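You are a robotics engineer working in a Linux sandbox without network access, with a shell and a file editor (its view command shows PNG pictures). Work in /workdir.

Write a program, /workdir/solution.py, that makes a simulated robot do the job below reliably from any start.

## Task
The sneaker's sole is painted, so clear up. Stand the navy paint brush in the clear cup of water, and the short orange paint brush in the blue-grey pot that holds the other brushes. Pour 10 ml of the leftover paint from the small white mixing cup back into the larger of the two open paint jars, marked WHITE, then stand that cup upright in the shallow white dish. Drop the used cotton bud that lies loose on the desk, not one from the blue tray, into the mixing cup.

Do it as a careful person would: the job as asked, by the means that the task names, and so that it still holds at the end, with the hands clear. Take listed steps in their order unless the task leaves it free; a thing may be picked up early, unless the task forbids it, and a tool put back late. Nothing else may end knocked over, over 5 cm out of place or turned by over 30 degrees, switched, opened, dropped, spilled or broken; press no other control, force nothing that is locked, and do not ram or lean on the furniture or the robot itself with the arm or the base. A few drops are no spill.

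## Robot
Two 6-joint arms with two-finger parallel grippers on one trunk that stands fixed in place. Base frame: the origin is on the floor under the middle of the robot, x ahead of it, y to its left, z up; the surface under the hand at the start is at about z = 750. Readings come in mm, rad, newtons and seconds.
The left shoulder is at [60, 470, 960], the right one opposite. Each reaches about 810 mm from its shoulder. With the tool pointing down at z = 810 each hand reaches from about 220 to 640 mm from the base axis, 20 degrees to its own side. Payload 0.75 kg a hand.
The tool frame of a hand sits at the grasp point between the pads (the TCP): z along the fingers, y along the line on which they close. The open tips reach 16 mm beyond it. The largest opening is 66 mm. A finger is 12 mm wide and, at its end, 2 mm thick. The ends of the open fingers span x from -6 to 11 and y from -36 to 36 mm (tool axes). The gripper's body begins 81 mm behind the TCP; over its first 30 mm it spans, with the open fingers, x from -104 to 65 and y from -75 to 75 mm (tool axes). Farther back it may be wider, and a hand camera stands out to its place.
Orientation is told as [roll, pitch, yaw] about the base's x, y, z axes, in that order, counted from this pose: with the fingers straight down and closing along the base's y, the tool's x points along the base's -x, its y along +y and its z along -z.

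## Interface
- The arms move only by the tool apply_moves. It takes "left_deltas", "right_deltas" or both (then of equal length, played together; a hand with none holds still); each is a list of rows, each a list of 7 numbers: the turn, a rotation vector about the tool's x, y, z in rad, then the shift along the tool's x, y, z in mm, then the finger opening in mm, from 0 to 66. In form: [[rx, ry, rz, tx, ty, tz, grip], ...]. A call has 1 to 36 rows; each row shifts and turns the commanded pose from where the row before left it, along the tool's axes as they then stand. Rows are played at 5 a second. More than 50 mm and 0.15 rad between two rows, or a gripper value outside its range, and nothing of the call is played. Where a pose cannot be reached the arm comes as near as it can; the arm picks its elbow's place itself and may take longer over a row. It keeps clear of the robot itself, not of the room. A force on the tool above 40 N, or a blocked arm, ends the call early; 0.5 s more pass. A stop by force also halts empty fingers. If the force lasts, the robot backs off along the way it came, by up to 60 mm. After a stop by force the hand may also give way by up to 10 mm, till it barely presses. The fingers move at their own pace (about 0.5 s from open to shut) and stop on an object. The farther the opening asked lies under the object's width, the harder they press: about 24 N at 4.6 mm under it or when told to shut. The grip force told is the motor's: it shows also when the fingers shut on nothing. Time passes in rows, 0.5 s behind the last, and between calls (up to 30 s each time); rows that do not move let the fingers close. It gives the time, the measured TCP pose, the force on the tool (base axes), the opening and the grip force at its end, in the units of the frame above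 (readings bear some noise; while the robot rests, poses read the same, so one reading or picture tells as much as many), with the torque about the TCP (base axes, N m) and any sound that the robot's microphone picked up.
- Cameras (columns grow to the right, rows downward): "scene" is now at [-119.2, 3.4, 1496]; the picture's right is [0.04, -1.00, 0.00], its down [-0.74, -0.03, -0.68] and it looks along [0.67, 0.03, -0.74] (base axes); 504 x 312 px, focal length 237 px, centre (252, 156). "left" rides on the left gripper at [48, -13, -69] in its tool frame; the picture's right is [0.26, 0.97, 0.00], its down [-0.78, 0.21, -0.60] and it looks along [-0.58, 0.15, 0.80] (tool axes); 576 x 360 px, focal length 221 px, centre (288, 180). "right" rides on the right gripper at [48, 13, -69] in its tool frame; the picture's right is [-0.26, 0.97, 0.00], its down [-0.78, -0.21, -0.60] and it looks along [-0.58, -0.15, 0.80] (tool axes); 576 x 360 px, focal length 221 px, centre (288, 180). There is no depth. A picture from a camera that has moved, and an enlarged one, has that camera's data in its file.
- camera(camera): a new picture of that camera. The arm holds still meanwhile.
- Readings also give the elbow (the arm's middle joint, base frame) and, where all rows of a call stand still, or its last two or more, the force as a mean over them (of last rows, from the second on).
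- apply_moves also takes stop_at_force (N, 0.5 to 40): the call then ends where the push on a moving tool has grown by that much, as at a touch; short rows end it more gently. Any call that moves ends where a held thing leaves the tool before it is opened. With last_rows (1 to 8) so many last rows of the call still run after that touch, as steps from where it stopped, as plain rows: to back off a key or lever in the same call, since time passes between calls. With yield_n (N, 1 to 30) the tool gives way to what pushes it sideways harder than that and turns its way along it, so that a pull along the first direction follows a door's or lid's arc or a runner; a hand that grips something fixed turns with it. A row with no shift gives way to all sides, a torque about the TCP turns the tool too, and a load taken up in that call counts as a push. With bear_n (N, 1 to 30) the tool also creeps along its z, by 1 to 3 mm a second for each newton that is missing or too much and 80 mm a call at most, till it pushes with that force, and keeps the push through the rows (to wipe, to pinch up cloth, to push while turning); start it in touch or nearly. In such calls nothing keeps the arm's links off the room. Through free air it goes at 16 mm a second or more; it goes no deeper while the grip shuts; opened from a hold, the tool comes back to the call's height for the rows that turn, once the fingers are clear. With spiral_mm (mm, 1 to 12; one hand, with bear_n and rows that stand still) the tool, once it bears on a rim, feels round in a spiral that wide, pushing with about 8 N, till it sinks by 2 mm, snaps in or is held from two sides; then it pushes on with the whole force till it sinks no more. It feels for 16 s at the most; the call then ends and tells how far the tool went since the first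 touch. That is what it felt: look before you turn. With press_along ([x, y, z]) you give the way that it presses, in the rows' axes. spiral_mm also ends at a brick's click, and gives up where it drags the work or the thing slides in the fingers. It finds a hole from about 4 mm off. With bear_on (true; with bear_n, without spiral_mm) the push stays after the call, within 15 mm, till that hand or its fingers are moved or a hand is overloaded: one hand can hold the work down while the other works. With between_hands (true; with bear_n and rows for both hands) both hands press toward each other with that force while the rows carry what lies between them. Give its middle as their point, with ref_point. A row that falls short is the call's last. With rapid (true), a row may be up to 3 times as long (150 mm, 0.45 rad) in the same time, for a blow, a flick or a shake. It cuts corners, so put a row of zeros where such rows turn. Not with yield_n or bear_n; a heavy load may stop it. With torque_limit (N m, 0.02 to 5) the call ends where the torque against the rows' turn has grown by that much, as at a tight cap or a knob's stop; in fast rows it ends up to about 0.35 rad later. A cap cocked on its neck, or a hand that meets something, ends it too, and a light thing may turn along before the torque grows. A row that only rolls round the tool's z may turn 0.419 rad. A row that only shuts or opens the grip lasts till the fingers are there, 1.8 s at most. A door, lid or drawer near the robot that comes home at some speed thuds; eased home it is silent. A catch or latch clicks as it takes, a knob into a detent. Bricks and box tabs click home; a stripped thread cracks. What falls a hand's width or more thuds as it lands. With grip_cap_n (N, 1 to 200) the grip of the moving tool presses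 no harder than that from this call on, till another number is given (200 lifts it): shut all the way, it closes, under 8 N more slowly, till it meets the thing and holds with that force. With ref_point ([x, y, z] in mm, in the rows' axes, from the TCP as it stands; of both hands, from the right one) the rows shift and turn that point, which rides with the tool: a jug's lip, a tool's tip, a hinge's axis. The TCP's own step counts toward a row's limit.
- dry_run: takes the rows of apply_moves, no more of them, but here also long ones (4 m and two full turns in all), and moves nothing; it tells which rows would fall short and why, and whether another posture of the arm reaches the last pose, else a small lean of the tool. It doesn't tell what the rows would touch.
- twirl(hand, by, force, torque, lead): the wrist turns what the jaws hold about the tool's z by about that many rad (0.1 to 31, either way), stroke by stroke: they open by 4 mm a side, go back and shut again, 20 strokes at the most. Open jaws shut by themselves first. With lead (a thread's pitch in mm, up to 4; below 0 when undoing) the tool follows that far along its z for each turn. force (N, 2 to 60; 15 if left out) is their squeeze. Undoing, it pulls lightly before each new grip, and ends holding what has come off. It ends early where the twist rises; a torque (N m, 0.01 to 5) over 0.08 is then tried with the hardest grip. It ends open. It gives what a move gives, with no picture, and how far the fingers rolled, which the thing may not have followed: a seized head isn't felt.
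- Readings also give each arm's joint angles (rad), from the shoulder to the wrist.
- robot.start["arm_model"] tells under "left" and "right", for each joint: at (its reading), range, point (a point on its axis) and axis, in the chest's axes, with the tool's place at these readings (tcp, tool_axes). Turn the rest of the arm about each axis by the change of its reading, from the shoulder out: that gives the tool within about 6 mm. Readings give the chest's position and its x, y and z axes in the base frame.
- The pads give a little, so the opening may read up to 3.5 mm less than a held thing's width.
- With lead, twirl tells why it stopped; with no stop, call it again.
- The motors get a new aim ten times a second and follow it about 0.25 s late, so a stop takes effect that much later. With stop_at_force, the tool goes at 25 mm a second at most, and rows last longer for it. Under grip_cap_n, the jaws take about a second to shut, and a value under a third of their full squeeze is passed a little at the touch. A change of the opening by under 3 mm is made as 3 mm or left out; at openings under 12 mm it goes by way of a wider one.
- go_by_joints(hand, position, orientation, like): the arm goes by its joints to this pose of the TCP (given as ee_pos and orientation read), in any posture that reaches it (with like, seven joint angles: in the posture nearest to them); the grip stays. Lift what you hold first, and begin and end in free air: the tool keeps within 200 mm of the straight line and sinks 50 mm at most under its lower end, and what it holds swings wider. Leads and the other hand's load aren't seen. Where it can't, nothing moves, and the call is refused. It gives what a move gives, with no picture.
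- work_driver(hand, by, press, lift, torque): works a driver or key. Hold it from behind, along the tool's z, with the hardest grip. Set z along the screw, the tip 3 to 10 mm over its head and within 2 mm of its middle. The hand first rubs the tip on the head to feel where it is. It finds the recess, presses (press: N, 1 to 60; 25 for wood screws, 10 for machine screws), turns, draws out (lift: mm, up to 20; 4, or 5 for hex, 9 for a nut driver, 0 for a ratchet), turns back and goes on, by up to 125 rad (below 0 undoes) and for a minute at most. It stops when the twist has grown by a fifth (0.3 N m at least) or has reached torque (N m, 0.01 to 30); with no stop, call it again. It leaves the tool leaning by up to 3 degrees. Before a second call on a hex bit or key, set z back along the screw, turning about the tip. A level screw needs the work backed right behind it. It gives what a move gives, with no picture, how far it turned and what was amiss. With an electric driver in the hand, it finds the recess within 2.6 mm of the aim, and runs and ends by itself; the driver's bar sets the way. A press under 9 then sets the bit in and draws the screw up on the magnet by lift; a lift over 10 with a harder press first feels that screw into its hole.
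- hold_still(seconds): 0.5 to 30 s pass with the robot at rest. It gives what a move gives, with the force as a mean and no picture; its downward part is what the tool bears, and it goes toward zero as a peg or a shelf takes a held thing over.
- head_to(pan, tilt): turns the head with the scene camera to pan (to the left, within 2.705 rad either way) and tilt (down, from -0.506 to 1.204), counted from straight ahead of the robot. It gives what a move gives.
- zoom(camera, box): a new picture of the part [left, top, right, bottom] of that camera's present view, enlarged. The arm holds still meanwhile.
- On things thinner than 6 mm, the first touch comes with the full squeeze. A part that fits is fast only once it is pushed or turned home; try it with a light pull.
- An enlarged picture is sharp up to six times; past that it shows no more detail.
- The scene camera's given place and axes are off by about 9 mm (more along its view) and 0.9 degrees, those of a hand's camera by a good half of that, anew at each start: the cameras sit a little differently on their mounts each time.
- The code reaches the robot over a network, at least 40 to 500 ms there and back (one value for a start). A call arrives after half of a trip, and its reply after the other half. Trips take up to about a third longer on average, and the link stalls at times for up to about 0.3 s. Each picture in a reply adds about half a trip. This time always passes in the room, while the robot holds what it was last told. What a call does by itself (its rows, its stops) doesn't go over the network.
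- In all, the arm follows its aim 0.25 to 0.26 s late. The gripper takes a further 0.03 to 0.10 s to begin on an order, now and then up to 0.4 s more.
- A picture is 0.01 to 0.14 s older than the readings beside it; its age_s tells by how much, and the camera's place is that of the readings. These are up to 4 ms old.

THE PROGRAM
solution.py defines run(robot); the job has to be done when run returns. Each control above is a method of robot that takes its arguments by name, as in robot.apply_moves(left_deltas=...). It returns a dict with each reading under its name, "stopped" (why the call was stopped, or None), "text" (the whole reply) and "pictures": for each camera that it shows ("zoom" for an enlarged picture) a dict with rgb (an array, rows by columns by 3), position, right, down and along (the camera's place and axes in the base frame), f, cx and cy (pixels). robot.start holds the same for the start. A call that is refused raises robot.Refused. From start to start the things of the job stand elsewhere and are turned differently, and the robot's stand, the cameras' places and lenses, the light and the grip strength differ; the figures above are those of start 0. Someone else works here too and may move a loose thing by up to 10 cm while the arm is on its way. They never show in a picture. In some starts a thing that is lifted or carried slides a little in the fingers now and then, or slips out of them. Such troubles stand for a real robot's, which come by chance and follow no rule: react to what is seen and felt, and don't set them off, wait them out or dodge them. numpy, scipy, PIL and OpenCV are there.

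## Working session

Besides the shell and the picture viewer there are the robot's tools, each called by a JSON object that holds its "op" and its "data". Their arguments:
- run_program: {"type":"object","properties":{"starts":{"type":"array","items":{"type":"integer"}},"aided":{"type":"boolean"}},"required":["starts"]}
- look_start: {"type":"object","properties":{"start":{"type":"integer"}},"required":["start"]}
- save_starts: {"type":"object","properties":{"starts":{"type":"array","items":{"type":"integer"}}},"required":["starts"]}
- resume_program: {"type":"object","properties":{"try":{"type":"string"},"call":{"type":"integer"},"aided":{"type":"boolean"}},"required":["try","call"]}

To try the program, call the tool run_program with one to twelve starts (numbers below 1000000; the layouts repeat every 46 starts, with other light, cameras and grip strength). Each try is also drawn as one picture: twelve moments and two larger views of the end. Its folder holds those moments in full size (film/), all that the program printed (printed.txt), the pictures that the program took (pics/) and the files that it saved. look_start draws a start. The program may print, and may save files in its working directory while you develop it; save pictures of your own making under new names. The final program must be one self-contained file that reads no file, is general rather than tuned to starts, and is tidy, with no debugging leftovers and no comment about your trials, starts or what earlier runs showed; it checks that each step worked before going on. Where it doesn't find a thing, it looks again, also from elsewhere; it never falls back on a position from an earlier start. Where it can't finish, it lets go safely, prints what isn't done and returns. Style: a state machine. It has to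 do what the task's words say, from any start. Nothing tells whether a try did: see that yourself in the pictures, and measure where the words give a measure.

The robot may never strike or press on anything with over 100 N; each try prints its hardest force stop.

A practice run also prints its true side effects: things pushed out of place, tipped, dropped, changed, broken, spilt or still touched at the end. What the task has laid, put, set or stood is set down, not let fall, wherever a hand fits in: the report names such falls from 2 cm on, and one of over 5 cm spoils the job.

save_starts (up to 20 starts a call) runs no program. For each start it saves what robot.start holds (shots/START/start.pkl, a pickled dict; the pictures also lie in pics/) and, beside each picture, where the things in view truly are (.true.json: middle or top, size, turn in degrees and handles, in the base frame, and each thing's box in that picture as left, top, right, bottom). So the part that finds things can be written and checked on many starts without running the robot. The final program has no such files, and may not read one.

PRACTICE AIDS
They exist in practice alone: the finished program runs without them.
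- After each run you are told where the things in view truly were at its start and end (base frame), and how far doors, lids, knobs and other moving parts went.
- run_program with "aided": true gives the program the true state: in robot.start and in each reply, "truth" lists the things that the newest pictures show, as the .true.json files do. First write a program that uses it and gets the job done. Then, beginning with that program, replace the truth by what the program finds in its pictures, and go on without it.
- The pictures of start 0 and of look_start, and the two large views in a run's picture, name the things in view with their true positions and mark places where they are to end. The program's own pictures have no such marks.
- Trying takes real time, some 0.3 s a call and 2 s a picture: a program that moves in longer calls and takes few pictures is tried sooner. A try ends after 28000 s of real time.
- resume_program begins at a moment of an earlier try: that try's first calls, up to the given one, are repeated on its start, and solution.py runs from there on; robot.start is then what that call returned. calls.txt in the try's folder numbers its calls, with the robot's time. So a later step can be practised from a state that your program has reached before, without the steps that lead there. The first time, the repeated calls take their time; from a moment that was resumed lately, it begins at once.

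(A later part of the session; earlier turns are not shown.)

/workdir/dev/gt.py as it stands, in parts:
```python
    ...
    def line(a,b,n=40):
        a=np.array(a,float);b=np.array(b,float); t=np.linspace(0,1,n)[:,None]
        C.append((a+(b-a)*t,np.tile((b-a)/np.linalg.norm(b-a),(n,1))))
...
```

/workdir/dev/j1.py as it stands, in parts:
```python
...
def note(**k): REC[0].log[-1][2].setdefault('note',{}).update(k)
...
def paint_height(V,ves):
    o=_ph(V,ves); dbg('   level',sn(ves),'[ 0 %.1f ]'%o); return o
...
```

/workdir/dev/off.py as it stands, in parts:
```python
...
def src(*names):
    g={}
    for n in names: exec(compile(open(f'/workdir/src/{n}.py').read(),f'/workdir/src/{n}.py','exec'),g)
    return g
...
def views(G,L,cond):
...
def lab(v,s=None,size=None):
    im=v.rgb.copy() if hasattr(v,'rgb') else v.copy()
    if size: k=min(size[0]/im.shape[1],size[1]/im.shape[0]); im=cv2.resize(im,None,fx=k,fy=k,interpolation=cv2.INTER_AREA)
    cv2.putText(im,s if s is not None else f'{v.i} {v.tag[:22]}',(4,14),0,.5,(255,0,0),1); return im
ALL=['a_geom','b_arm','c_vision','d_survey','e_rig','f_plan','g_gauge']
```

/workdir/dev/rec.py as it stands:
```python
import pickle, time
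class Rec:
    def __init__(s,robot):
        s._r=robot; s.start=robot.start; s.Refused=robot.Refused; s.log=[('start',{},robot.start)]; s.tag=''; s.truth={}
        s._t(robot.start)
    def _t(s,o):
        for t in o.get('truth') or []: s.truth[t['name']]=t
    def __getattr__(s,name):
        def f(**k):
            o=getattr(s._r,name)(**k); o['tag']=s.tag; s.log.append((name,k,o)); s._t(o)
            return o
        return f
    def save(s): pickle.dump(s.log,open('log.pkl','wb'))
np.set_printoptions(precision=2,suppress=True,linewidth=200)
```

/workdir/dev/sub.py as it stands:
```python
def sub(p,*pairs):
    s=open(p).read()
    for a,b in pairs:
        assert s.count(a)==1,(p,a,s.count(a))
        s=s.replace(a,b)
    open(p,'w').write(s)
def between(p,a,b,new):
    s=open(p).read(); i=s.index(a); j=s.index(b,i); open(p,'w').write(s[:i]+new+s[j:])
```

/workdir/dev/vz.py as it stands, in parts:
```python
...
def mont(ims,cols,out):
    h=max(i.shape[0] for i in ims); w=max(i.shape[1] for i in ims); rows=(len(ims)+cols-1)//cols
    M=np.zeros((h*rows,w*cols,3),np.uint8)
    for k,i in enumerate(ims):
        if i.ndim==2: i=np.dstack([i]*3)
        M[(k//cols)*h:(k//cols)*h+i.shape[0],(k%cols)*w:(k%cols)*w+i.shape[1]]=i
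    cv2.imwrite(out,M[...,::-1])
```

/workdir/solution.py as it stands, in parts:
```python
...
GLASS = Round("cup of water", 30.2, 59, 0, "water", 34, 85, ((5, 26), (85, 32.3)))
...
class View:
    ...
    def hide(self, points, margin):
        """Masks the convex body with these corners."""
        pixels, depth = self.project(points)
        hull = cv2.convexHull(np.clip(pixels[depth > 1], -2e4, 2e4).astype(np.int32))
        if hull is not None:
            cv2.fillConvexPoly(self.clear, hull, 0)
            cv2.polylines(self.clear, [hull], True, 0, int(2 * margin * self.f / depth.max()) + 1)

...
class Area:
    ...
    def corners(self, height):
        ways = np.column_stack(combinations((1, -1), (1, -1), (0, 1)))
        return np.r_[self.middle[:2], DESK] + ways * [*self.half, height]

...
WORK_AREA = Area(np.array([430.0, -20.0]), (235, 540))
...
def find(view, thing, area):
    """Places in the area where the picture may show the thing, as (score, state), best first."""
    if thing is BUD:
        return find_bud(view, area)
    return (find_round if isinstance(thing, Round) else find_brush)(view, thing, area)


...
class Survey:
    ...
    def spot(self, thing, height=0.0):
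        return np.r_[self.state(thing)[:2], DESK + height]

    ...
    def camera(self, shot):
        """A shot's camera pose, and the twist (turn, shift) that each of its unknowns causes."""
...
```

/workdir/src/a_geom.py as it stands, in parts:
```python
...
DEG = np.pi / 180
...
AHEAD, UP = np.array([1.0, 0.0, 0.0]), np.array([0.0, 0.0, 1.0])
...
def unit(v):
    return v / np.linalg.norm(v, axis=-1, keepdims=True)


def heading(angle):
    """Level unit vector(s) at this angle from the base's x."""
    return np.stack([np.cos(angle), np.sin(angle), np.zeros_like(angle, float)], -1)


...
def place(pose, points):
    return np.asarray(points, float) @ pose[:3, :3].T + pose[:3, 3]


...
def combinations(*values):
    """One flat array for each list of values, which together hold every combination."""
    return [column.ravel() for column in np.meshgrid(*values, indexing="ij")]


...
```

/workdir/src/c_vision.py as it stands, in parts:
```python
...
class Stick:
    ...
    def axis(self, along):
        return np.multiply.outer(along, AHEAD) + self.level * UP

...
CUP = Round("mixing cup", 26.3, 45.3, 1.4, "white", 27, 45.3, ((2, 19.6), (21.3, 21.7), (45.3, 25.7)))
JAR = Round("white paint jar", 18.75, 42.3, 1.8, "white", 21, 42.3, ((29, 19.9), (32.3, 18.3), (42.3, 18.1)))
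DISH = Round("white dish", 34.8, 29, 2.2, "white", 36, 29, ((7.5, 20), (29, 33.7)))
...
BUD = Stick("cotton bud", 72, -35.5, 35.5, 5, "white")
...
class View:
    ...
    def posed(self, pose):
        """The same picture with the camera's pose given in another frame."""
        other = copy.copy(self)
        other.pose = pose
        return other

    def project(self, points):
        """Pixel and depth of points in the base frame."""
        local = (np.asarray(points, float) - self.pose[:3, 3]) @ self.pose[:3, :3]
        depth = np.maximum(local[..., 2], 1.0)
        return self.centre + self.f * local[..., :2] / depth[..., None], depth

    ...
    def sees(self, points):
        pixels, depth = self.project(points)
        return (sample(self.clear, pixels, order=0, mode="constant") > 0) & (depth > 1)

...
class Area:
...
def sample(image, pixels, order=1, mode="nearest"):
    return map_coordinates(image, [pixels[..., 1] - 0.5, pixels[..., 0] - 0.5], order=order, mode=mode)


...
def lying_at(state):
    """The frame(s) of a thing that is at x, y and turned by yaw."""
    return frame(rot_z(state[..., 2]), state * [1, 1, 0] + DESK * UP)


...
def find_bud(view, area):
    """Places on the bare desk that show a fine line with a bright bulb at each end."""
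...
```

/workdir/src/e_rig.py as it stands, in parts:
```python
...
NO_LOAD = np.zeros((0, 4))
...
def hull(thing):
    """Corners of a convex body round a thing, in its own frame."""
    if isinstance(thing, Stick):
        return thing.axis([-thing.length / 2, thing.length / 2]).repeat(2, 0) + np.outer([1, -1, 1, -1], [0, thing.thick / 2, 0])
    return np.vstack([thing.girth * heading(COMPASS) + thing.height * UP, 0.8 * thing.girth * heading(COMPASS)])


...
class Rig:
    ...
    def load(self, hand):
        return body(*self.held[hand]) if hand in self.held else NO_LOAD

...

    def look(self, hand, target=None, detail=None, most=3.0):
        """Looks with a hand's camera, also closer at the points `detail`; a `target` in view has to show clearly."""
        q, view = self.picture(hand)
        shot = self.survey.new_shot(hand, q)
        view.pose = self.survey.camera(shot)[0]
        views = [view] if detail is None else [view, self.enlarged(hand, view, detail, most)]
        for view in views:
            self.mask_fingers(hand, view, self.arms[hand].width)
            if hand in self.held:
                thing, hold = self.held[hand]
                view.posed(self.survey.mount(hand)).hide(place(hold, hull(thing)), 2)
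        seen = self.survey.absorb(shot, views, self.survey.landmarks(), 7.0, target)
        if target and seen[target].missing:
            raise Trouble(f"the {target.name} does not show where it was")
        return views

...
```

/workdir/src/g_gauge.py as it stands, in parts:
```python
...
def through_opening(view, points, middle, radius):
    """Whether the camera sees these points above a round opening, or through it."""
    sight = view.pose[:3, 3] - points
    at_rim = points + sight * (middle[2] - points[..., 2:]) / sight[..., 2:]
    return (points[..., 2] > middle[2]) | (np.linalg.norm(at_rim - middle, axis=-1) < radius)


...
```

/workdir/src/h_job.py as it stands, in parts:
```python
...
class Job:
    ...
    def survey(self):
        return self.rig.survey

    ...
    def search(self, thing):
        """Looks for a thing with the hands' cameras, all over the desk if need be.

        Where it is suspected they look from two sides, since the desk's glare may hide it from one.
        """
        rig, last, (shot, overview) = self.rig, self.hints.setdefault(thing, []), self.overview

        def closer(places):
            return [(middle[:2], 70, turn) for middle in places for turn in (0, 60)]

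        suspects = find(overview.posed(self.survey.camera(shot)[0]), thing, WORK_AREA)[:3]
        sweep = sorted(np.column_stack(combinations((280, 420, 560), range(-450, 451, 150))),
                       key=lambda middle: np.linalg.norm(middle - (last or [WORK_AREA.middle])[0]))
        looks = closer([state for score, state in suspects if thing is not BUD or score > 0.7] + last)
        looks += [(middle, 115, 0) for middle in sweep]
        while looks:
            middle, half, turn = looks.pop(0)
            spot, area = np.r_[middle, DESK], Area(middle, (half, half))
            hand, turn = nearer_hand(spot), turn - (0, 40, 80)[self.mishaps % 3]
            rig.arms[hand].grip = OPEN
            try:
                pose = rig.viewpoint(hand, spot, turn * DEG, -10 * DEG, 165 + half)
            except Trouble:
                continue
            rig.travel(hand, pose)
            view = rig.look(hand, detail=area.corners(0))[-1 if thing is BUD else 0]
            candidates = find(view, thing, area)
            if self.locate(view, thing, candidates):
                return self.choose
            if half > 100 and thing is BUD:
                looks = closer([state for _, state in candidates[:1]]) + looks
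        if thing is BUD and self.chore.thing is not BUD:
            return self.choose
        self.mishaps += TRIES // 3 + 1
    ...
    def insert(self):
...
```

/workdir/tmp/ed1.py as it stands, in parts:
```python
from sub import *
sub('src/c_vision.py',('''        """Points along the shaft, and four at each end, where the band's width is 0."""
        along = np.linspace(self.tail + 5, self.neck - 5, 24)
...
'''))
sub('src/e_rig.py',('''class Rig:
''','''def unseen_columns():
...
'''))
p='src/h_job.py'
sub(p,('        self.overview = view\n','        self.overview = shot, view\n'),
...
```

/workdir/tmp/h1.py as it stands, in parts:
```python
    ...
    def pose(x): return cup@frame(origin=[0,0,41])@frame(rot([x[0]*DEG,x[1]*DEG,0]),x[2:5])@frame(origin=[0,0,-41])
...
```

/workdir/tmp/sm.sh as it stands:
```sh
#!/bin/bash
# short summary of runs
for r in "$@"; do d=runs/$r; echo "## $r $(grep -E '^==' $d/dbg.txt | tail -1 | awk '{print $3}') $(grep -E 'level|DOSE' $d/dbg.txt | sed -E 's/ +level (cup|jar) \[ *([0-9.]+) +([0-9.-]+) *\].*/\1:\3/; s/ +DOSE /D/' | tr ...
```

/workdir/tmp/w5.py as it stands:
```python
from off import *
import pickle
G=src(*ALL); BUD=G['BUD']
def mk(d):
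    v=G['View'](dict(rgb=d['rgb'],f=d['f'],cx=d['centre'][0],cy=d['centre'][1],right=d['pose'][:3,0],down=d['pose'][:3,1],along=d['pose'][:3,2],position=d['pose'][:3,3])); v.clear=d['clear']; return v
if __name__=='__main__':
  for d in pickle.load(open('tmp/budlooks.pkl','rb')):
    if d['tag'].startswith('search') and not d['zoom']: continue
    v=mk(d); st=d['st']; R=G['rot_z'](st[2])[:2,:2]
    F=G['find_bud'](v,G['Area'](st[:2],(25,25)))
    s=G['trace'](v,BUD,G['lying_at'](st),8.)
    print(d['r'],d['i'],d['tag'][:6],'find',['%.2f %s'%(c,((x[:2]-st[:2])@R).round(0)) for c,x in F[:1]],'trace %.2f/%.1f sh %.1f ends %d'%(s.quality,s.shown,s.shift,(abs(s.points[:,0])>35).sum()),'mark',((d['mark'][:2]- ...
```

```bash
cd /workdir; tmp/sm.sh 021_start{13,14,15,16,17,18}; grep -h "buds" runs/021_start*/dbg.txt | cut -c1-90; sed -n '/== pick:navy/,/== verify/p' runs/021_start18/dbg.txt | head -60
```

```text
## 021_start13 t=505 cup:20.6 jar:28.4 jar:36.2 D8.6 jar:38.8 D11.3     tilts [75.17 78.73]
  look_over:bud t=409 call 256   !! Trouble('no hand can take the cotton bud where it has to go')
## 021_start14 t=510 cup:21.2 jar:30.1 jar:37.3 D7.7 jar:39.2 D9.7     tilts [73.31 79.29]
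## 021_start15 t=558 cup:20.5 jar:28.6 jar:37.8 D10.1     tilts [75.48]
## 021_start16 t=491 cup:21.3 jar:28.3 jar:36.4 D9.0 jar:37.2 D9.8     tilts [73.   75.69]
  pick:navy t=152 call 99   !! Trouble('the navy brush does not show where it was')
## 021_start17 t=512 cup:21.4 jar:29.8 jar:37.3 D8.1 jar:38.5 D9.3     tilts [72.69 77.74]
## 021_start18 t=618 cup:21.6 jar:30.0 jar:37.8 D8.3 jar:37.9 D8.4 jar:39.2 D9.8     tilts [72.07 76.38 80.43]
  pick:navy t=144 call 93   !! Trouble('the right arm was stopped: stopped in row 7 (right hand): the held thing left the tool; the commanded pose is now the measured one')
  recover:navy t=169 call 111   !! Trouble('the navy brush is not in the hand')
     grasp left relay tilt 40 bank 0 skew 0 -1
   buds 0.85[489. -78.] 0.84[ 500. -364.] 0.64[ 511. -157.] 0.64[ 534. -298.] 0.61[589. 43
   buds 0.70[488. -79.]
   buds 0.58[485. -81.]
   buds 0.56[ 522. -363.]
   buds 0.77[ 468. -298.] 0.61[ 546. -320.] 0.58[ 511. -358.]
   buds 0.86[489. -76.] 0.82[ 501. -363.] 0.64[ 534. -296.] 0.61[589. 434.] 0.52[337. 111.
   buds 0.82[486. -77.] 0.65[ 539. -142.]
   buds 0.89[537.  30.] 0.72[ 509. -261.] 0.72[ 538. -194.] 0.61[489. -68.] 0.61[631. 468.
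   buds 0.92[536.  30.]
   buds 0.82[566.  21.] 0.74[ 514. -380.] 0.66[350.  48.] 0.60[395.  -3.] 0.58[310.   7.] 
   buds 0.86[566.  23.]
   buds 0.84[ 515. -316.] 0.69[469.  54.] 0.68[ 537. -245.] 0.55[ 533. -117.] 0.52[659.  5
   buds 
   buds 0.60[ 476. -279.]
   buds 0.73[470.  54.] 0.61[528. -83.] 0.56[437.   9.]
   buds 0.92[469.  53.]
   buds 0.84[502.  79.] 0.78[ 520. -271.] 0.65[ 540. -196.] 0.63[556.  45.] 0.60[536.   4.
   buds 0.93[501.  79.]
   buds 0.79[ 554. -320.] 0.77[514. -37.] 0.76[247. 106.] 0.67[ 575. -248.] 0.61[246. 350.
   buds 0.67[ 530. -288.] 0.63[ 554. -308.]
   buds 0.53[ 552. -314.]
   buds 0.91[517. -39.] 0.71[575. -96.] 0.65[549. -64.]
== pick:navy t=144 call 93
   look r 1mm *navy 0.97/1.0 +1 [ 0.3 -0.7]
   touch -1.2
   shut: width 4.9 force [-10.1 -11.9   3.5] toe z -1.1
   !! Trouble('the right arm was stopped: stopped in row 7 (right hand): the held thing left the tool; the commanded pose is now the measured one')
== recover:navy t=169 call 111
   hold1 0.77 [  0.4 -19.5  -1. ] [0.8 0.4 9.5] width 0.0  ('true', [-29.0, -9.0, 34.0])
   !! Trouble('the navy brush is not in the hand')
== recover:navy t=172 call 114
== look_over:navy t=172 call 114
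   cup [-8 -2] jar [-9  0] dish [-9 -2] water [-7 -1] pot [-7 -1] orange [-8 -2] navy [-7 -2]
   grasp left  tilt 30 bank 0 skew 15 1
== pick:navy t=177 call 122
   look l 4mm *navy 0.99/0.8 +0 [-0.4  1.1]
   touch -1.4
   MOVED 142 navy paint brush [333.0, -136.0, 753.0] [341.0, -142.0, 753.0] t 208.4
   shut: width 4.7 force [-14.3  20.3   5.8] toe z -1.2
   hold1 0.85 [-0.  -0.5 -0.2] [1.  0.1 1.1] width 4.7  ('true', [3.0, 7.0, -2.0])
== insert:navy t=213 call 146
   look l 1mm  +1 
   watch 0.99/1.0/0.6
   hold2 0.70 [-0.2 -0.   0. ] [ 2.5  0.  -0.1] width 4.7  ('true', [5.0, -7.0, 2.0])
   watch 0.99/0.8/3.4
   MOVED 154 navy paint brush [528.0, -113.0, 864.0] [521.0, -116.0, 855.0] t 230.0
   MOVED 156 navy paint brush [520.0, -117.0, 855.0] [513.0, -123.0, 844.0] t 233.8
== verify_stick:navy t=234 call 156
```

```bash
cd /workdir && cat > tmp/w1.py <<'E'
from off import *
G=src(*ALL)
L=load('021_start13')
S=views(G,L,lambda tag,n,k: tag.startswith('search') and n=='zoom')
mont([lab(v) for v in (S[0],S[1],S[3],S[4])],2,'tmp/b.png')
ims=[]
for s in (13,14,15,16,17,18):
    V=views(G,load(f'021_start{s}'),lambda tag,n,k: tag.startswith('pour') and n=='zoom')
    ims.append(lab(V[0].rgb[:,90:490].copy(),f'{s} {V[0].i}'))
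mont(ims,3,'tmp/a.png')
E
./py tmp/w1.py
```

```text
(no output)
```

View /workdir/tmp/b.png

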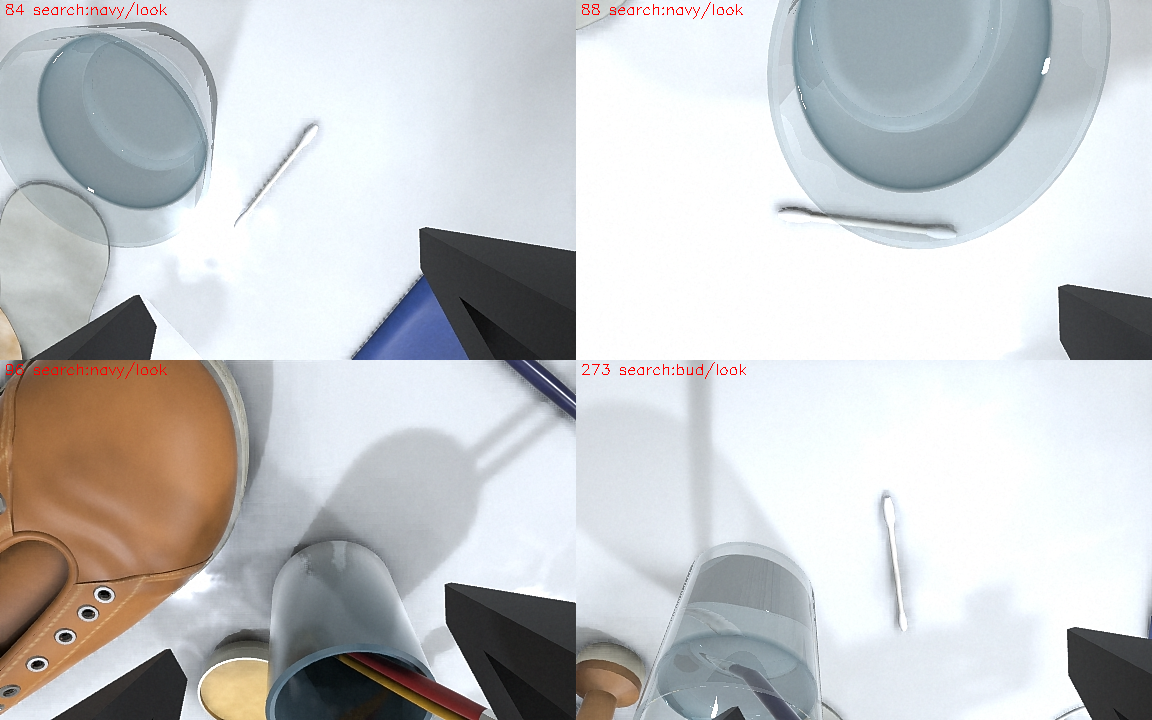

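View /workdir/tmp/a.png

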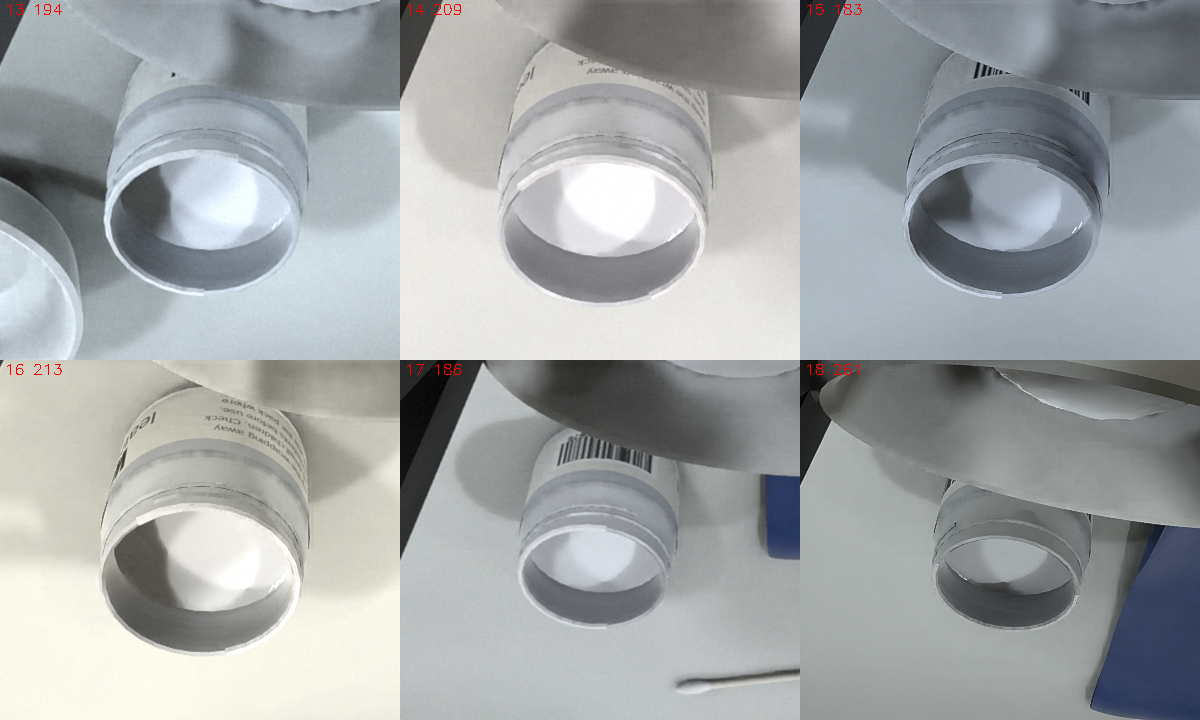

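```bash
cd /workdir && cat > tmp/w9.py <<'E'
from off import *
import pickle
G=src(*ALL); globals().update(G)
around=heading(np.arange(120)*3*DEG); rim,wide=42.3,18.1
R=np.arange(16.5,21.01,.15); Z=np.arange(25,41,.25)
def smap(view):
    gray=cv2.GaussianBlur(view.log.mean(2),(0,0),0.7)
    def bi(p):
        a,b=(sample(gray,view.project(p+w*around)[0]) for w in(-.2,.2)); return np.tanh((a-b)/.08)*view.sees(p)
    x,y,less=combinations(np.arange(-2,2.1,.2),np.arange(-2,2.1,.2),(.1,.35)); M=np.column_stack([x,y,np.full(len(x),rim)])
    m=M[bi(M[:,None]+(wide-less)[:,None,None]*around).sum(1).argmin()]
    P=m+np.outer(Z-rim,UP)[:,None]+R[:,None,None,None]*around
    return (bi(P)*through_opening(view,P,m,wide-.7)).mean(2)
DATA={}
for r in [f'020_start{s}' for s in (3,7,8,9,10,11)]+[f'021_start{s}' for s in range(13,19)]:
    L=load(r); V=views(G,L,lambda tag,n,k: n=='zoom' and tag.startswith(('examine','pour')) and 'head' not in tag)
    ex=[v for v in V if v.tag.startswith('examine')][:3]; po=[v for v in V if v.tag.startswith('pour')]
    W=[v.posed(np.linalg.inv(lying_at(v.note['marks']['white paint jar']))@v.pose) for v in ex+po]
    DATA[r]=[dict(rgb=v.rgb,f=v.f,centre=v.centre,pose=v.pose,clear=v.clear) for v in W]
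    S=[smap(v) for v in W]; 
    def pk(s): i,j=np.unravel_index(s.argmax(),s.shape); return '%.1f/%.1f'%(R[i],Z[j])
    ang=[np.degrees(np.arccos(unit(v.pose[:3,3]-rim*UP)[2])) for v in W]
    print(r[4:],'joint',pk(sum(S[:5])),'|',' '.join('%.0f:%s'%(a,pk(s)) for a,s in zip(ang[:6],S)),'| last',pk(S[-1]))
pickle.dump(DATA,open('tmp/jarviews.pkl','wb'))
E
./py tmp/w9.py
```

```text
start3 joint 21.0/27.8 | 32:17.5/32.8 33:18.4/31.5 33:18.3/32.0 43:21.0/27.5 27:18.0/36.8 44:17.4/37.8 | last 16.9/40.8
start7 joint 18.4/30.8 | 34:18.0/31.8 33:17.8/32.0 34:16.5/33.2 52:19.3/29.8 38:20.8/26.5 53:17.7/39.5 | last 17.7/39.5
start8 joint 21.0/27.2 | 33:16.5/33.8 32:18.0/40.8 35:16.5/33.8 47:18.7/29.5 32:20.8/27.2 47:16.6/39.8 | last 16.6/39.8
start9 joint 18.1/31.2 | 33:16.5/33.5 35:17.5/32.8 36:18.1/31.2 46:17.8/30.0 30:20.8/26.8 46:16.6/39.8 | last 16.5/40.0
start10 joint 20.5/27.5 | 35:17.5/31.8 36:17.5/32.5 37:17.7/31.0 45:20.7/27.5 30:17.1/39.2 45:18.3/38.2 | last 18.3/38.2
start11 joint 19.8/29.0 | 32:17.2/33.0 33:19.3/30.0 35:18.4/30.8 50:19.3/29.2 36:16.5/30.8 52:18.0/37.8 | last 18.0/39.0
start13 joint 21.0/27.2 | 33:16.5/33.8 35:17.4/32.0 36:16.5/33.5 44:18.4/30.0 29:18.1/37.5 45:18.1/36.5 | last 16.5/40.2
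start14 joint 18.3/31.0 | 32:17.8/31.8 34:18.0/31.2 35:18.1/31.8 46:19.0/30.0 31:17.8/31.8 46:17.7/37.5 | last 17.7/39.2
start15 joint 20.5/27.8 | 33:17.7/32.0 36:20.8/27.5 38:17.4/32.0 46:19.0/29.5 29:18.6/34.8 45:17.4/38.5 | last 17.4/38.5
start16 joint 21.0/27.8 | 30:16.5/34.8 30:20.2/29.0 32:17.5/33.0 43:18.4/30.0 26:18.3/35.5 43:18.3/36.8 | last 18.3/37.0
start17 joint 19.9/28.8 | 32:17.5/32.5 34:17.5/32.5 36:21.0/27.8 48:19.2/29.8 33:21.0/26.2 49:17.7/37.8 | last 17.7/38.8
start18 joint 17.8/31.5 | 31:17.4/32.5 32:19.0/30.8 35:18.0/30.8 51:18.7/30.5 37:20.7/26.2 50:17.5/38.5 | last 17.7/39.8
```

```bash
cd /workdir && ./py - <<'E'
from sub import *
sub('src/c_vision.py',('((29, 19.9), (32.3, 18.3), (42.3, 18.1))','((31.3, 19.9), (31.7, 18.3), (42.3, 18.1))'))
E
cat > tmp/w10.py <<'E'
from off import *
import pickle,sys
sys.path.insert(0,'tmp')
from w5 import mk
G=src(*ALL); globals().update(G)
for r,D in pickle.load(open('tmp/jarviews.pkl','rb')).items():
    o=[]
    for d in D[3:]:
        v=mk(d); th=np.degrees(np.arccos(unit(v.pose[:3,3]-42.3*UP)[2]))
        try: o.append('%.0f:%.1f'%(th,paint_height([v],JAR)))
        except Trouble: o.append('%.0f:--'%th)
    print(r,*o)
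L=load('021_start13')
v=[v for v in views(G,L,lambda tag,n,k: tag.startswith('search') and n=='zoom')][3]
im=v.rgb.copy()
for c,s in find_bud(v,Area(np.array([500,-364.]),(70,70))):
    a,b=v.project(place(lying_at(s),BUD.axis([-36,36])))[0]; cv2.line(im,tuple(np.int_(a)),tuple(np.int_(b)),(255,0,0),1); cv2.putText(im,'%.2f'%c,tuple(np.int_(a)),0,.5,(255,0,0))
cv2.imwrite('tmp/a.png',im[...,::-1])
E
./py tmp/w10.py
```

```text
020_start3 43:28.5 27:37.2 44:37.1 43:37.2 26:26.1 43:37.8 42:37.7 25:26.5 43:39.2
020_start7 52:28.9 38:36.1 53:39.2
020_start8 47:28.4 32:37.2 47:38.3
020_start9 46:27.7 30:34.3 46:36.6 45:36.8 29:38.7 46:38.4
020_start10 45:28.1 30:36.7 45:38.7
020_start11 50:28.7 36:33.8 52:37.8 51:37.8 36:36.9 51:39.2
021_start13 44:28.4 29:34.8 45:36.2 45:36.9 29:37.8 45:38.8
021_start14 46:29.3 31:32.8 46:37.3 46:37.5 29:36.6 46:39.2
021_start15 46:28.6 29:35.0 45:37.8
021_start16 43:28.3 26:36.2 43:36.4 42:36.5 27:37.5 43:37.2
021_start17 48:29.2 33:35.3 49:37.3 48:37.2 33:35.9 48:38.5
021_start18 51:29.4 37:27.0 50:37.9 51:37.8 36:36.5 50:37.9 49:38.1 34:37.3 49:39.2
```

View /workdir/tmp/a.png

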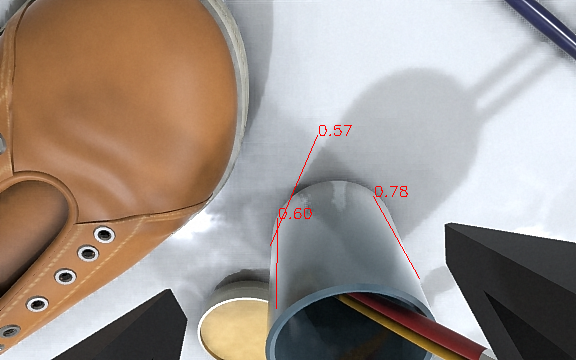

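```bash
cd /workdir && ./py - <<'E'
from sub import *
sub('src/e_rig.py',('''    def look(self, hand, target=None''','''    def mask_things(self, view):
        """Masks the opaque vessels and what stands in them, whose edges can pass for a stick."""
        for thing in self.survey.marks:
            if isinstance(thing, Round) and thing is not GLASS:
                view.hide(self.survey.spot(thing) + np.vstack([hull(thing), self.standing.get(thing, NO_LOAD)[:, :3]]), 4)
        return view

    def look(self, hand, target=None'''))
sub('src/h_job.py',('from two sides, since','from three sides, since'),('for turn in (0, 60)]','for turn in (0, 60, -60)]'),
('find(overview.posed(self.survey.camera(shot)[0]), thing, WORK_AREA)[:3]','find(rig.mask_things(overview.posed(self.survey.camera(shot)[0])), thing, WORK_AREA)[:3]'),
('view = rig.look(hand, detail=area.corners(0))[-1 if thing is BUD else 0]','view = rig.mask_things(rig.look(hand, detail=area.corners(0))[-1 if thing is BUD else 0])'),
('turn - (0, 40, 80)[self.mishaps % 3]','turn + (0, 20, -20)[self.mishaps % 3]'),
('thing is not BUD or score > 0.7] + last','thing is not BUD or score > 0.65] + last'))
E
./mk dev/rec.py dev/j1.py; python -c "import ast;ast.parse(open('solution.py').read())"; ./py tmp/td.py 021_start18 | head -30
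```

```text
18 102 nav t-31 b0 y-6 z2.6(4) 1.3(5) 0.2(5) -1.0(5) -1.2(8) -1.3(12) -1.2(4) W5.5 z-1.2 y-5 W4.9 z-1.1 y-5 | up W0.0 STOP y-9
18 131 nav t31 b1 y0 z11.4(4) 9.1(4) 7.5(4) 5.6(5) 3.0(4) -1.0(5) -1.5(5) -1.4(6) -1.4(8) -1.5(12) -1.4(6) W5.4 z-1.7 y7 W4.7 z-1.2 y6 | up W4.7  y6
18 176 ora t40 b0 y7 z6.2(7) 3.3(8) 2.5(7) 1.6(7) 0.1(9) 0.2(12) 0.1(13) 0.2(6) W6.2 z0.7 y8 W6.2 z0.7 y8 | up W6.8  y8
18 212 ora t20 b0 y-4 z6.9(4) 4.5(6) 2.2(8) 2.1(11) 2.1(9) W5.9 z2.1 y-4 W5.3 z2.2 y-4 | up W5.3  y-4
18 367 bud t44 b-10 y2 z7.4(8) 5.2(8) 3.2(8) 3.5(5) 2.2(7) 0.8(7) -0.3(8) -0.3(7) -0.4(12) -0.4(4) W14.9 z-0.5 y-1 -0.5(5) -0.4(5) -0.6(7) -0.5(6) -0.6(0) W4.2 z-0.4 y-2 W3.6 z-0.4 y-1 | up W3.6  y-2
```

{"op": "run_program", "data": {"starts": [19,20,21,22,23,24], "aided": true}}

```text
start 19: the program ran to its end; ended at 541 s after 315 calls; force stops 0; side effects: none; picture: runs/022_start19/film.png
truly, at the start (base frame, mm): navy paint brush middle [301.0, -312.0, 753.0], turned -180.0 degrees; rinsing cup middle [475.0, -1.0, 793.0], turned 89.0 degrees; short orange paint brush middle [343.0, -180.0, 753.0], turned -144.0 degrees; brush pot middle [505.0, -225.0, 800.0], turned 180.0 degrees; mixing cup middle [408.0, 130.0, 773.0], turned -74.0 degrees; white paint jar middle [357.0, 311.0, 771.0], turned 160.0 degrees; white paint dish middle [335.0, 425.0, 764.0], turned 31.0 degrees; cotton bud middle [553.0, 83.0, 752.0], turned -152.0 degrees; yellow paint brush middle [484.0, -219.0, 837.0], turned -178.0 degrees; red paint brush middle [485.0, -232.0, 838.0], turned 179.0 degrees; wax dauber middle [492.0, -142.0, 785.0], turned 180.0 degrees; yellow jar cap middle [484.0, 346.0, 789.0], turned -90.0 degrees; yellow paint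 jar middle [484.0, 346.0, 771.0], turned -90.0 degrees; folded cleaning cloth middle [555.0, 210.0, 753.0], its own corners [[617.0, 280.0, 751.0], [610.0, 280.0, 753.0], [611.0, 276.0, 754.0], [615.0, 273.0, 756.0]], 27% lying open; open wax tin middle [590.0, -195.0, 760.0], turned 180.0 degrees; red jar cap middle [547.0, 366.0, 789.0], turned -90.0 degrees
truly, at the end (base frame, mm): rinsing cup middle [475.0, -1.0, 793.0], turned 89.0 degrees; short orange paint brush middle [521.0, -221.0, 822.0], turned -39.0 degrees; brush pot middle [505.0, -225.0, 800.0], turned 180.0 degrees; mixing cup middle [336.0, 424.0, 780.0], turned -30.0 degrees; white paint jar middle [357.0, 311.0, 771.0], turned 160.0 degrees; white paint dish middle [335.0, 425.0, 764.0], turned 31.0 degrees; cotton bud middle [338.0, 416.0, 792.0], turned -81.0 degrees; black jar cap middle [486.0, 422.0, 789.0], turned -90.0 degrees; yellow jar cap middle [484.0, 346.0, 789.0], turned -90.0 degrees; black paint jar middle [486.0, 422.0, 771.0], turned -90.0 degrees; yellow paint jar middle [484.0, 346.0, 771.0], turned -90.0 degrees; kitchen scale tare button middle [504.0, -605.0, 769.0], slid to -0.0 (shut 0.0, open 2.0); red jar cap middle [547.0, 366.0, 789.0], turned -90.0 degrees; red paint jar middle [547.0, 366.0, 771.0], turned -90.0 degrees; sponge middle [520.0, 630.0, 766.0]; kitchen scale middle [590.0, -550.0, 759.0], turned -90.0 degrees
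truly, parts that move: kitchen scale tare button slides from 0 (shut) to 2 (open) mm: -0 at the start, -0 to -0 on the way, -0 at the end
trouble: the cotton bud is not in the hand

start 20: the program ran to its end; ended at 600 s after 298 calls; force stops 0; side effects: none; picture: runs/022_start20/film.png
truly, at the start (base frame, mm): navy paint brush middle [418.0, -284.0, 753.0], turned 75.0 degrees; rinsing cup middle [535.0, 58.0, 793.0], turned 143.0 degrees; short orange paint brush middle [408.0, -95.0, 753.0], turned 60.0 degrees; brush pot middle [555.0, -175.0, 800.0], turned 180.0 degrees; mixing cup middle [401.0, 32.0, 773.0], turned 145.0 degrees; white paint jar middle [447.0, 319.0, 771.0], turned 6.0 degrees; white paint dish middle [298.0, 341.0, 764.0], turned -158.0 degrees; cotton bud middle [555.0, 151.0, 752.0], turned -8.0 degrees; red paint brush middle [535.0, -182.0, 838.0], turned 179.0 degrees; yellow paint brush middle [534.0, -169.0, 837.0], turned -178.0 degrees; wax dauber middle [542.0, -92.0, 785.0], turned -180.0 degrees; middle desk drawer middle [359.0, 175.0, 633.0], slid to 0.0 (shut 0.0, open 220.0); yellow jar cap middle [534.0, 396.0, 789.0], turned -90.0 degrees; open wax tin middle [640.0, -145.0, 760.0], turned 180.0 degrees; folded cleaning cloth middle [605.0, 260.0, 753.0], its own corners [[667.0, 330.0, 751.0], [660.0, 331.0, 753.0], [661.0, 327.0, 754.0], [665.0, 323.0, 756.0]], 27% lying open; yellow paint jar middle [534.0, 396.0, 771.0], turned -90.0 degrees
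truly, at the end (base frame, mm): navy paint brush middle [541.0, 27.0, 842.0], turned 104.0 degrees; rinsing cup middle [535.0, 58.0, 793.0], turned 143.0 degrees; short orange paint brush middle [572.0, -172.0, 822.0], turned 66.0 degrees; brush pot middle [555.0, -175.0, 800.0], turned 180.0 degrees; mixing cup middle [295.0, 344.0, 780.0], turned -139.0 degrees; white paint jar middle [447.0, 319.0, 771.0], turned 6.0 degrees; white paint dish middle [298.0, 342.0, 764.0], turned -158.0 degrees; cotton bud middle [283.0, 350.0, 795.0], turned -29.0 degrees; black jar cap middle [536.0, 472.0, 789.0], turned -90.0 degrees; yellow jar cap middle [534.0, 396.0, 789.0], turned -90.0 degrees; black paint jar middle [536.0, 472.0, 771.0], turned -90.0 degrees; yellow paint jar middle [534.0, 396.0, 771.0], turned -90.0 degrees; kitchen scale tare button middle [554.0, -555.0, 769.0], slid to -0.0 (shut 0.0, open 2.0); red jar cap middle [597.0, 416.0, 789.0], turned -90.0 degrees; red paint jar middle [597.0, 416.0, 771.0], turned -90.0 degrees; right desk drawer middle [359.0, -385.0, 633.0], slid to 0.0 (shut 0.0, open 220.0)
truly, parts that move: middle desk drawer slides from 0 (shut) to 220 (open) mm: 0 at the start, 0 to 0 on the way, 0 at the end; right desk drawer slides from 0 (shut) to 220 (open) mm: 0 at the start, 0 to 0 on the way, 0 at the end; kitchen scale tare button slides from 0 (shut) to 2 (open) mm: -0 at the start, -0 to -0 on the way, -0 at the end

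start 21: the program ran to its end; ended at 475 s after 305 calls; force stops 0; side effects: none; picture: runs/022_start21/film.png
truly, at the start (base frame, mm): navy paint brush middle [378.0, -335.0, 753.0], turned -74.0 degrees; rinsing cup middle [480.0, -129.0, 793.0], turned -27.0 degrees; short orange paint brush middle [284.0, -196.0, 753.0], turned 74.0 degrees; brush pot middle [505.0, -325.0, 800.0], turned 180.0 degrees; mixing cup middle [246.0, 8.0, 773.0], turned -79.0 degrees; white paint jar middle [419.0, 138.0, 771.0], turned 24.0 degrees; white paint dish middle [282.0, 196.0, 764.0], turned -70.0 degrees; cotton bud middle [555.0, 7.0, 752.0], turned 161.0 degrees; red paint brush middle [484.0, -332.0, 838.0], turned 179.0 degrees; yellow paint brush middle [484.0, -319.0, 837.0], turned -178.0 degrees; wax dauber middle [492.0, -242.0, 785.0], turned 180.0 degrees; yellow jar cap middle [484.0, 246.0, 789.0], turned -90.0 degrees; open wax tin middle [590.0, -295.0, 760.0], turned 180.0 degrees; yellow paint jar middle [484.0, 246.0, 771.0], turned -90.0 degrees; folded cleaning cloth middle [555.0, 110.0, 753.0], its own corners [[617.0, 180.0, 751.0], [610.0, 180.0, 753.0], [611.0, 176.0, 754.0], [615.0, 173.0, 756.0]], 27% lying open; red jar cap middle [547.0, 266.0, 789.0], turned -90.0 degrees
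truly, at the end (base frame, mm): navy paint brush middle [451.0, -115.0, 842.0], turned -25.0 degrees; rinsing cup middle [480.0, -129.0, 793.0], turned -27.0 degrees; short orange paint brush middle [522.0, -322.0, 822.0], turned 68.0 degrees; brush pot middle [505.0, -325.0, 800.0], turned 180.0 degrees; mixing cup middle [284.0, 198.0, 780.0], turned -64.0 degrees; white paint jar middle [419.0, 138.0, 771.0], turned 24.0 degrees; white paint dish middle [282.0, 196.0, 764.0], turned -70.0 degrees; cotton bud middle [275.0, 215.0, 799.0], turned 120.0 degrees; black jar cap middle [486.0, 322.0, 789.0], turned -90.0 degrees; sponge middle [520.0, 530.0, 766.0]; black paint jar middle [486.0, 322.0, 771.0], turned -90.0 degrees; small spray bottle middle [530.0, 670.0, 862.0], turned -150.0 degrees; yellow jar cap middle [484.0, 246.0, 789.0], turned -90.0 degrees; wax dauber middle [492.0, -242.0, 785.0], turned 180.0 degrees; yellow paint jar middle [484.0, 246.0, 771.0], turned -90.0 degrees; red jar cap middle [547.0, 266.0, 789.0], turned -90.0 degrees
truly, parts that move: middle desk drawer slides from 0 (shut) to 220 (open) mm: 0 at the start, 0 to 0 on the way, 0 at the end; small spray bottle trigger turns from 0 (shut) to 20 (open) degrees: -0 at the start, -0 to -0 on the way, -0 at the end; right desk drawer slides from 0 (shut) to 220 (open) mm: 0 at the start, 0 to 0 on the way, 0 at the end
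trouble: the orange brush does not show where it was

start 22: the program ran to its end; ended at 962 s after 760 calls; force stops 0; side effects: none; picture: runs/022_start22/film.png
truly, at the start (base frame, mm): navy paint brush middle [301.0, -348.0, 753.0], turned -20.0 degrees; rinsing cup middle [484.0, -113.0, 793.0], turned -58.0 degrees; short orange paint brush middle [293.0, -191.0, 753.0], turned 96.0 degrees; brush pot middle [505.0, -325.0, 800.0], turned 180.0 degrees; mixing cup middle [250.0, -50.0, 773.0], turned 30.0 degrees; white paint jar middle [313.0, 77.0, 771.0], turned 95.0 degrees; white paint dish middle [352.0, 327.0, 764.0], turned -101.0 degrees; cotton bud middle [523.0, 2.0, 752.0], turned 28.0 degrees; red paint brush middle [484.0, -332.0, 838.0], turned 179.0 degrees; yellow paint brush middle [484.0, -319.0, 837.0], turned -178.0 degrees; wax dauber middle [492.0, -242.0, 785.0], turned 180.0 degrees; yellow jar cap middle [484.0, 246.0, 789.0], turned -90.0 degrees; folded cleaning cloth middle [555.0, 110.0, 753.0], its own corners [[617.0, 180.0, 751.0], [610.0, 180.0, 753.0], [611.0, 176.0, 754.0], [615.0, 173.0, 756.0]], 27% lying open; yellow paint jar middle [484.0, 246.0, 771.0], turned -90.0 degrees; open wax tin middle [590.0, -295.0, 760.0], turned 180.0 degrees; red jar cap middle [547.0, 266.0, 789.0], turned -90.0 degrees
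truly, at the end (base frame, mm): navy paint brush middle [301.0, -348.0, 753.0], turned -20.0 degrees; rinsing cup middle [484.0, -113.0, 793.0], turned -58.0 degrees; brush pot middle [505.0, -325.0, 800.0], turned 180.0 degrees; mixing cup middle [322.0, -67.0, 773.0], turned 76.0 degrees; white paint jar middle [313.0, 77.0, 771.0], turned 95.0 degrees; white paint dish middle [352.0, 327.0, 764.0], turned -101.0 degrees; cotton bud middle [399.0, 144.0, 752.0], turned 0.0 degrees; black jar cap middle [486.0, 322.0, 789.0], turned -90.0 degrees; sponge middle [520.0, 530.0, 766.0]; small spray bottle middle [530.0, 670.0, 862.0], turned -150.0 degrees; black paint jar middle [486.0, 322.0, 771.0], turned -90.0 degrees; yellow jar cap middle [484.0, 246.0, 789.0], turned -90.0 degrees; yellow paint jar middle [484.0, 246.0, 771.0], turned -90.0 degrees; wax dauber middle [492.0, -242.0, 785.0], turned 180.0 degrees; red jar cap middle [547.0, 266.0, 789.0], turned -90.0 degrees; right desk drawer middle [309.0, -535.0, 633.0], slid to 0.0 (shut 0.0, open 220.0)
truly, parts that move: middle desk drawer slides from 0 (shut) to 220 (open) mm: 0 at the start, 0 to 0 on the way, 0 at the end; right desk drawer slides from 0 (shut) to 220 (open) mm: 0 at the start, 0 to 0 on the way, 0 at the end; small spray bottle trigger turns from 0 (shut) to 20 (open) degrees: -0 at the start, -0 to -0 on the way, -0 at the end; kitchen scale tare button slides from 0 (shut) to 2 (open) mm: -0 at the start, -0 to -0 on the way, -0 at the end; left desk drawer slides from 0 (shut) to 220 (open) mm: 0 at the start, 0 to 0 on the way, 0 at the end
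trouble: the cup of water is nowhere to be seen
trouble: the cup of water is nowhere to be seen
trouble: no hand can take the mixing cup where it has to go
trouble: no hand can take the mixing cup where it has to go
trouble: no hand can take the mixing cup where it has to go
trouble: no hand can take the mixing cup where it has to go
trouble: no hand can take the mixing cup where it has to go
trouble: no hand can take the mixing cup where it has to go
trouble: no hand can take the mixing cup where it has to go
trouble: no hand can take the mixing cup where it has to go
trouble: the cotton bud is not in the hand
trouble: the cup in the dish does not show where it was
trouble: the cup in the dish does not show where it was
trouble: the cup in the dish does not show where it was
trouble: the cup in the dish does not show where it was
trouble: the cup in the dish does not show where it was
trouble: the cup in the dish does not show where it was
trouble: the cup in the dish does not show where it was
not done: stand the navy brush in the cup of water
not done: pour 10 ml of paint back and stand the mixing cup in the dish
not done: drop the cotton bud into the mixing cup

start 23: the program ran to its end; ended at 530 s after 296 calls; force stops 0; side effects: none; picture: runs/022_start23/film.png
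truly, at the start (base frame, mm): navy paint brush middle [246.0, -268.0, 753.0], turned -64.0 degrees; rinsing cup middle [444.0, -60.0, 793.0], turned 43.0 degrees; short orange paint brush middle [265.0, -115.0, 753.0], turned -18.0 degrees; brush pot middle [455.0, -275.0, 800.0], turned 180.0 degrees; mixing cup middle [314.0, 67.0, 773.0], turned -79.0 degrees; white paint jar middle [396.0, 52.0, 771.0], turned -38.0 degrees; white paint dish middle [299.0, 273.0, 764.0], turned 65.0 degrees; cotton bud middle [543.0, -32.0, 752.0], turned -94.0 degrees; yellow paint brush middle [434.0, -269.0, 837.0], turned -178.0 degrees; wax dauber middle [442.0, -192.0, 785.0], turned 180.0 degrees; open wax tin middle [540.0, -245.0, 760.0], turned 180.0 degrees; yellow jar cap middle [434.0, 296.0, 789.0], turned -90.0 degrees; folded cleaning cloth middle [505.0, 160.0, 753.0], its own corners [[567.0, 230.0, 751.0], [560.0, 230.0, 753.0], [561.0, 226.0, 754.0], [565.0, 223.0, 756.0]], 27% lying open; yellow paint jar middle [434.0, 296.0, 771.0], turned -90.0 degrees; grey insole middle [632.0, -127.0, 752.0], turned 3.0 degrees; red jar cap middle [497.0, 316.0, 789.0], turned -90.0 degrees
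truly, at the end (base frame, mm): rinsing cup middle [444.0, -60.0, 793.0], turned 43.0 degrees; short orange paint brush middle [471.0, -274.0, 821.0], turned 57.0 degrees; brush pot middle [455.0, -275.0, 800.0], turned 180.0 degrees; mixing cup middle [298.0, 273.0, 780.0], turned 179.0 degrees; white paint jar middle [396.0, 52.0, 771.0], turned -38.0 degrees; white paint dish middle [299.0, 273.0, 764.0], turned 65.0 degrees; cotton bud middle [293.0, 256.0, 798.0], turned -104.0 degrees; black jar cap middle [436.0, 372.0, 789.0], turned -90.0 degrees; red paint brush middle [434.0, -280.0, 837.0], turned 179.0 degrees; yellow paint brush middle [434.0, -269.0, 837.0], turned -178.0 degrees; black paint jar middle [436.0, 372.0, 771.0], turned -90.0 degrees; yellow jar cap middle [434.0, 296.0, 789.0], turned -90.0 degrees; sponge middle [470.0, 580.0, 766.0]; yellow paint jar middle [434.0, 296.0, 771.0], turned -90.0 degrees; red jar cap middle [497.0, 316.0, 789.0], turned -90.0 degrees; kitchen scale tare button middle [454.0, -655.0, 769.0], slid to -0.0 (shut 0.0, open 2.0)
truly, parts that move: kitchen scale tare button slides from 0 (shut) to 2 (open) mm: -0 at the start, -0 to -0 on the way, -0 at the end; small spray bottle trigger turns from 0 (shut) to 20 (open) degrees: -0 at the start, -0 to -0 on the way, -0 at the end

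start 24: the program ran to its end; ended at 466 s after 294 calls; force stops 0; side effects: none; picture: runs/022_start24/film.png
truly, at the start (base frame, mm): navy paint brush middle [313.0, -309.0, 753.0], turned -134.0 degrees; rinsing cup middle [472.0, -175.0, 793.0], turned -4.0 degrees; short orange paint brush middle [377.0, -90.0, 753.0], turned 119.0 degrees; brush pot middle [505.0, -325.0, 800.0], turned 180.0 degrees; mixing cup middle [364.0, 37.0, 773.0], turned -36.0 degrees; white paint jar middle [408.0, 173.0, 771.0], turned 85.0 degrees; white paint dish middle [353.0, 269.0, 764.0], turned -179.0 degrees; yellow jar cap middle [484.0, 246.0, 789.0], turned -90.0 degrees; yellow paint jar middle [484.0, 246.0, 771.0], turned -90.0 degrees; yellow paint brush middle [484.0, -319.0, 837.0], turned -178.0 degrees; folded cleaning cloth middle [555.0, 110.0, 753.0], its own corners [[617.0, 180.0, 751.0], [610.0, 180.0, 753.0], [611.0, 176.0, 754.0], [615.0, 173.0, 756.0]], 27% lying open; red jar cap middle [547.0, 266.0, 789.0], turned -90.0 degrees; black jar cap middle [486.0, 322.0, 789.0], turned -90.0 degrees; red paint jar middle [547.0, 266.0, 771.0], turned -90.0 degrees; wax dauber middle [492.0, -242.0, 785.0], turned 180.0 degrees; black paint jar middle [486.0, 322.0, 771.0], turned -90.0 degrees
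truly, at the end (base frame, mm): navy paint brush middle [442.0, -166.0, 844.0], turned -15.0 degrees; rinsing cup middle [472.0, -175.0, 793.0], turned -4.0 degrees; short orange paint brush middle [522.0, -322.0, 822.0], turned 70.0 degrees; brush pot middle [505.0, -325.0, 800.0], turned 180.0 degrees; mixing cup middle [354.0, 267.0, 780.0], turned 41.0 degrees; white paint jar middle [408.0, 173.0, 771.0], turned 85.0 degrees; white paint dish middle [353.0, 269.0, 764.0], turned -179.0 degrees; cotton bud middle [360.0, 255.0, 795.0], turned 116.0 degrees; black jar cap middle [486.0, 322.0, 789.0], turned -90.0 degrees; sponge middle [520.0, 530.0, 766.0]; small spray bottle middle [530.0, 670.0, 862.0], turned -150.0 degrees; black paint jar middle [486.0, 322.0, 771.0], turned -90.0 degrees; yellow jar cap middle [484.0, 246.0, 789.0], turned -90.0 degrees; wax dauber middle [492.0, -242.0, 785.0], turned 180.0 degrees; yellow paint jar middle [484.0, 246.0, 771.0], turned -90.0 degrees; red jar cap middle [547.0, 266.0, 789.0], turned -90.0 degrees
truly, parts that move: right desk drawer slides from 0 (shut) to 220 (open) mm: 0 at the start, 0 to 0 on the way, 0 at the end; small spray bottle trigger turns from 0 (shut) to 20 (open) degrees: -0 at the start, -0 to -0 on the way, -0 at the end
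```

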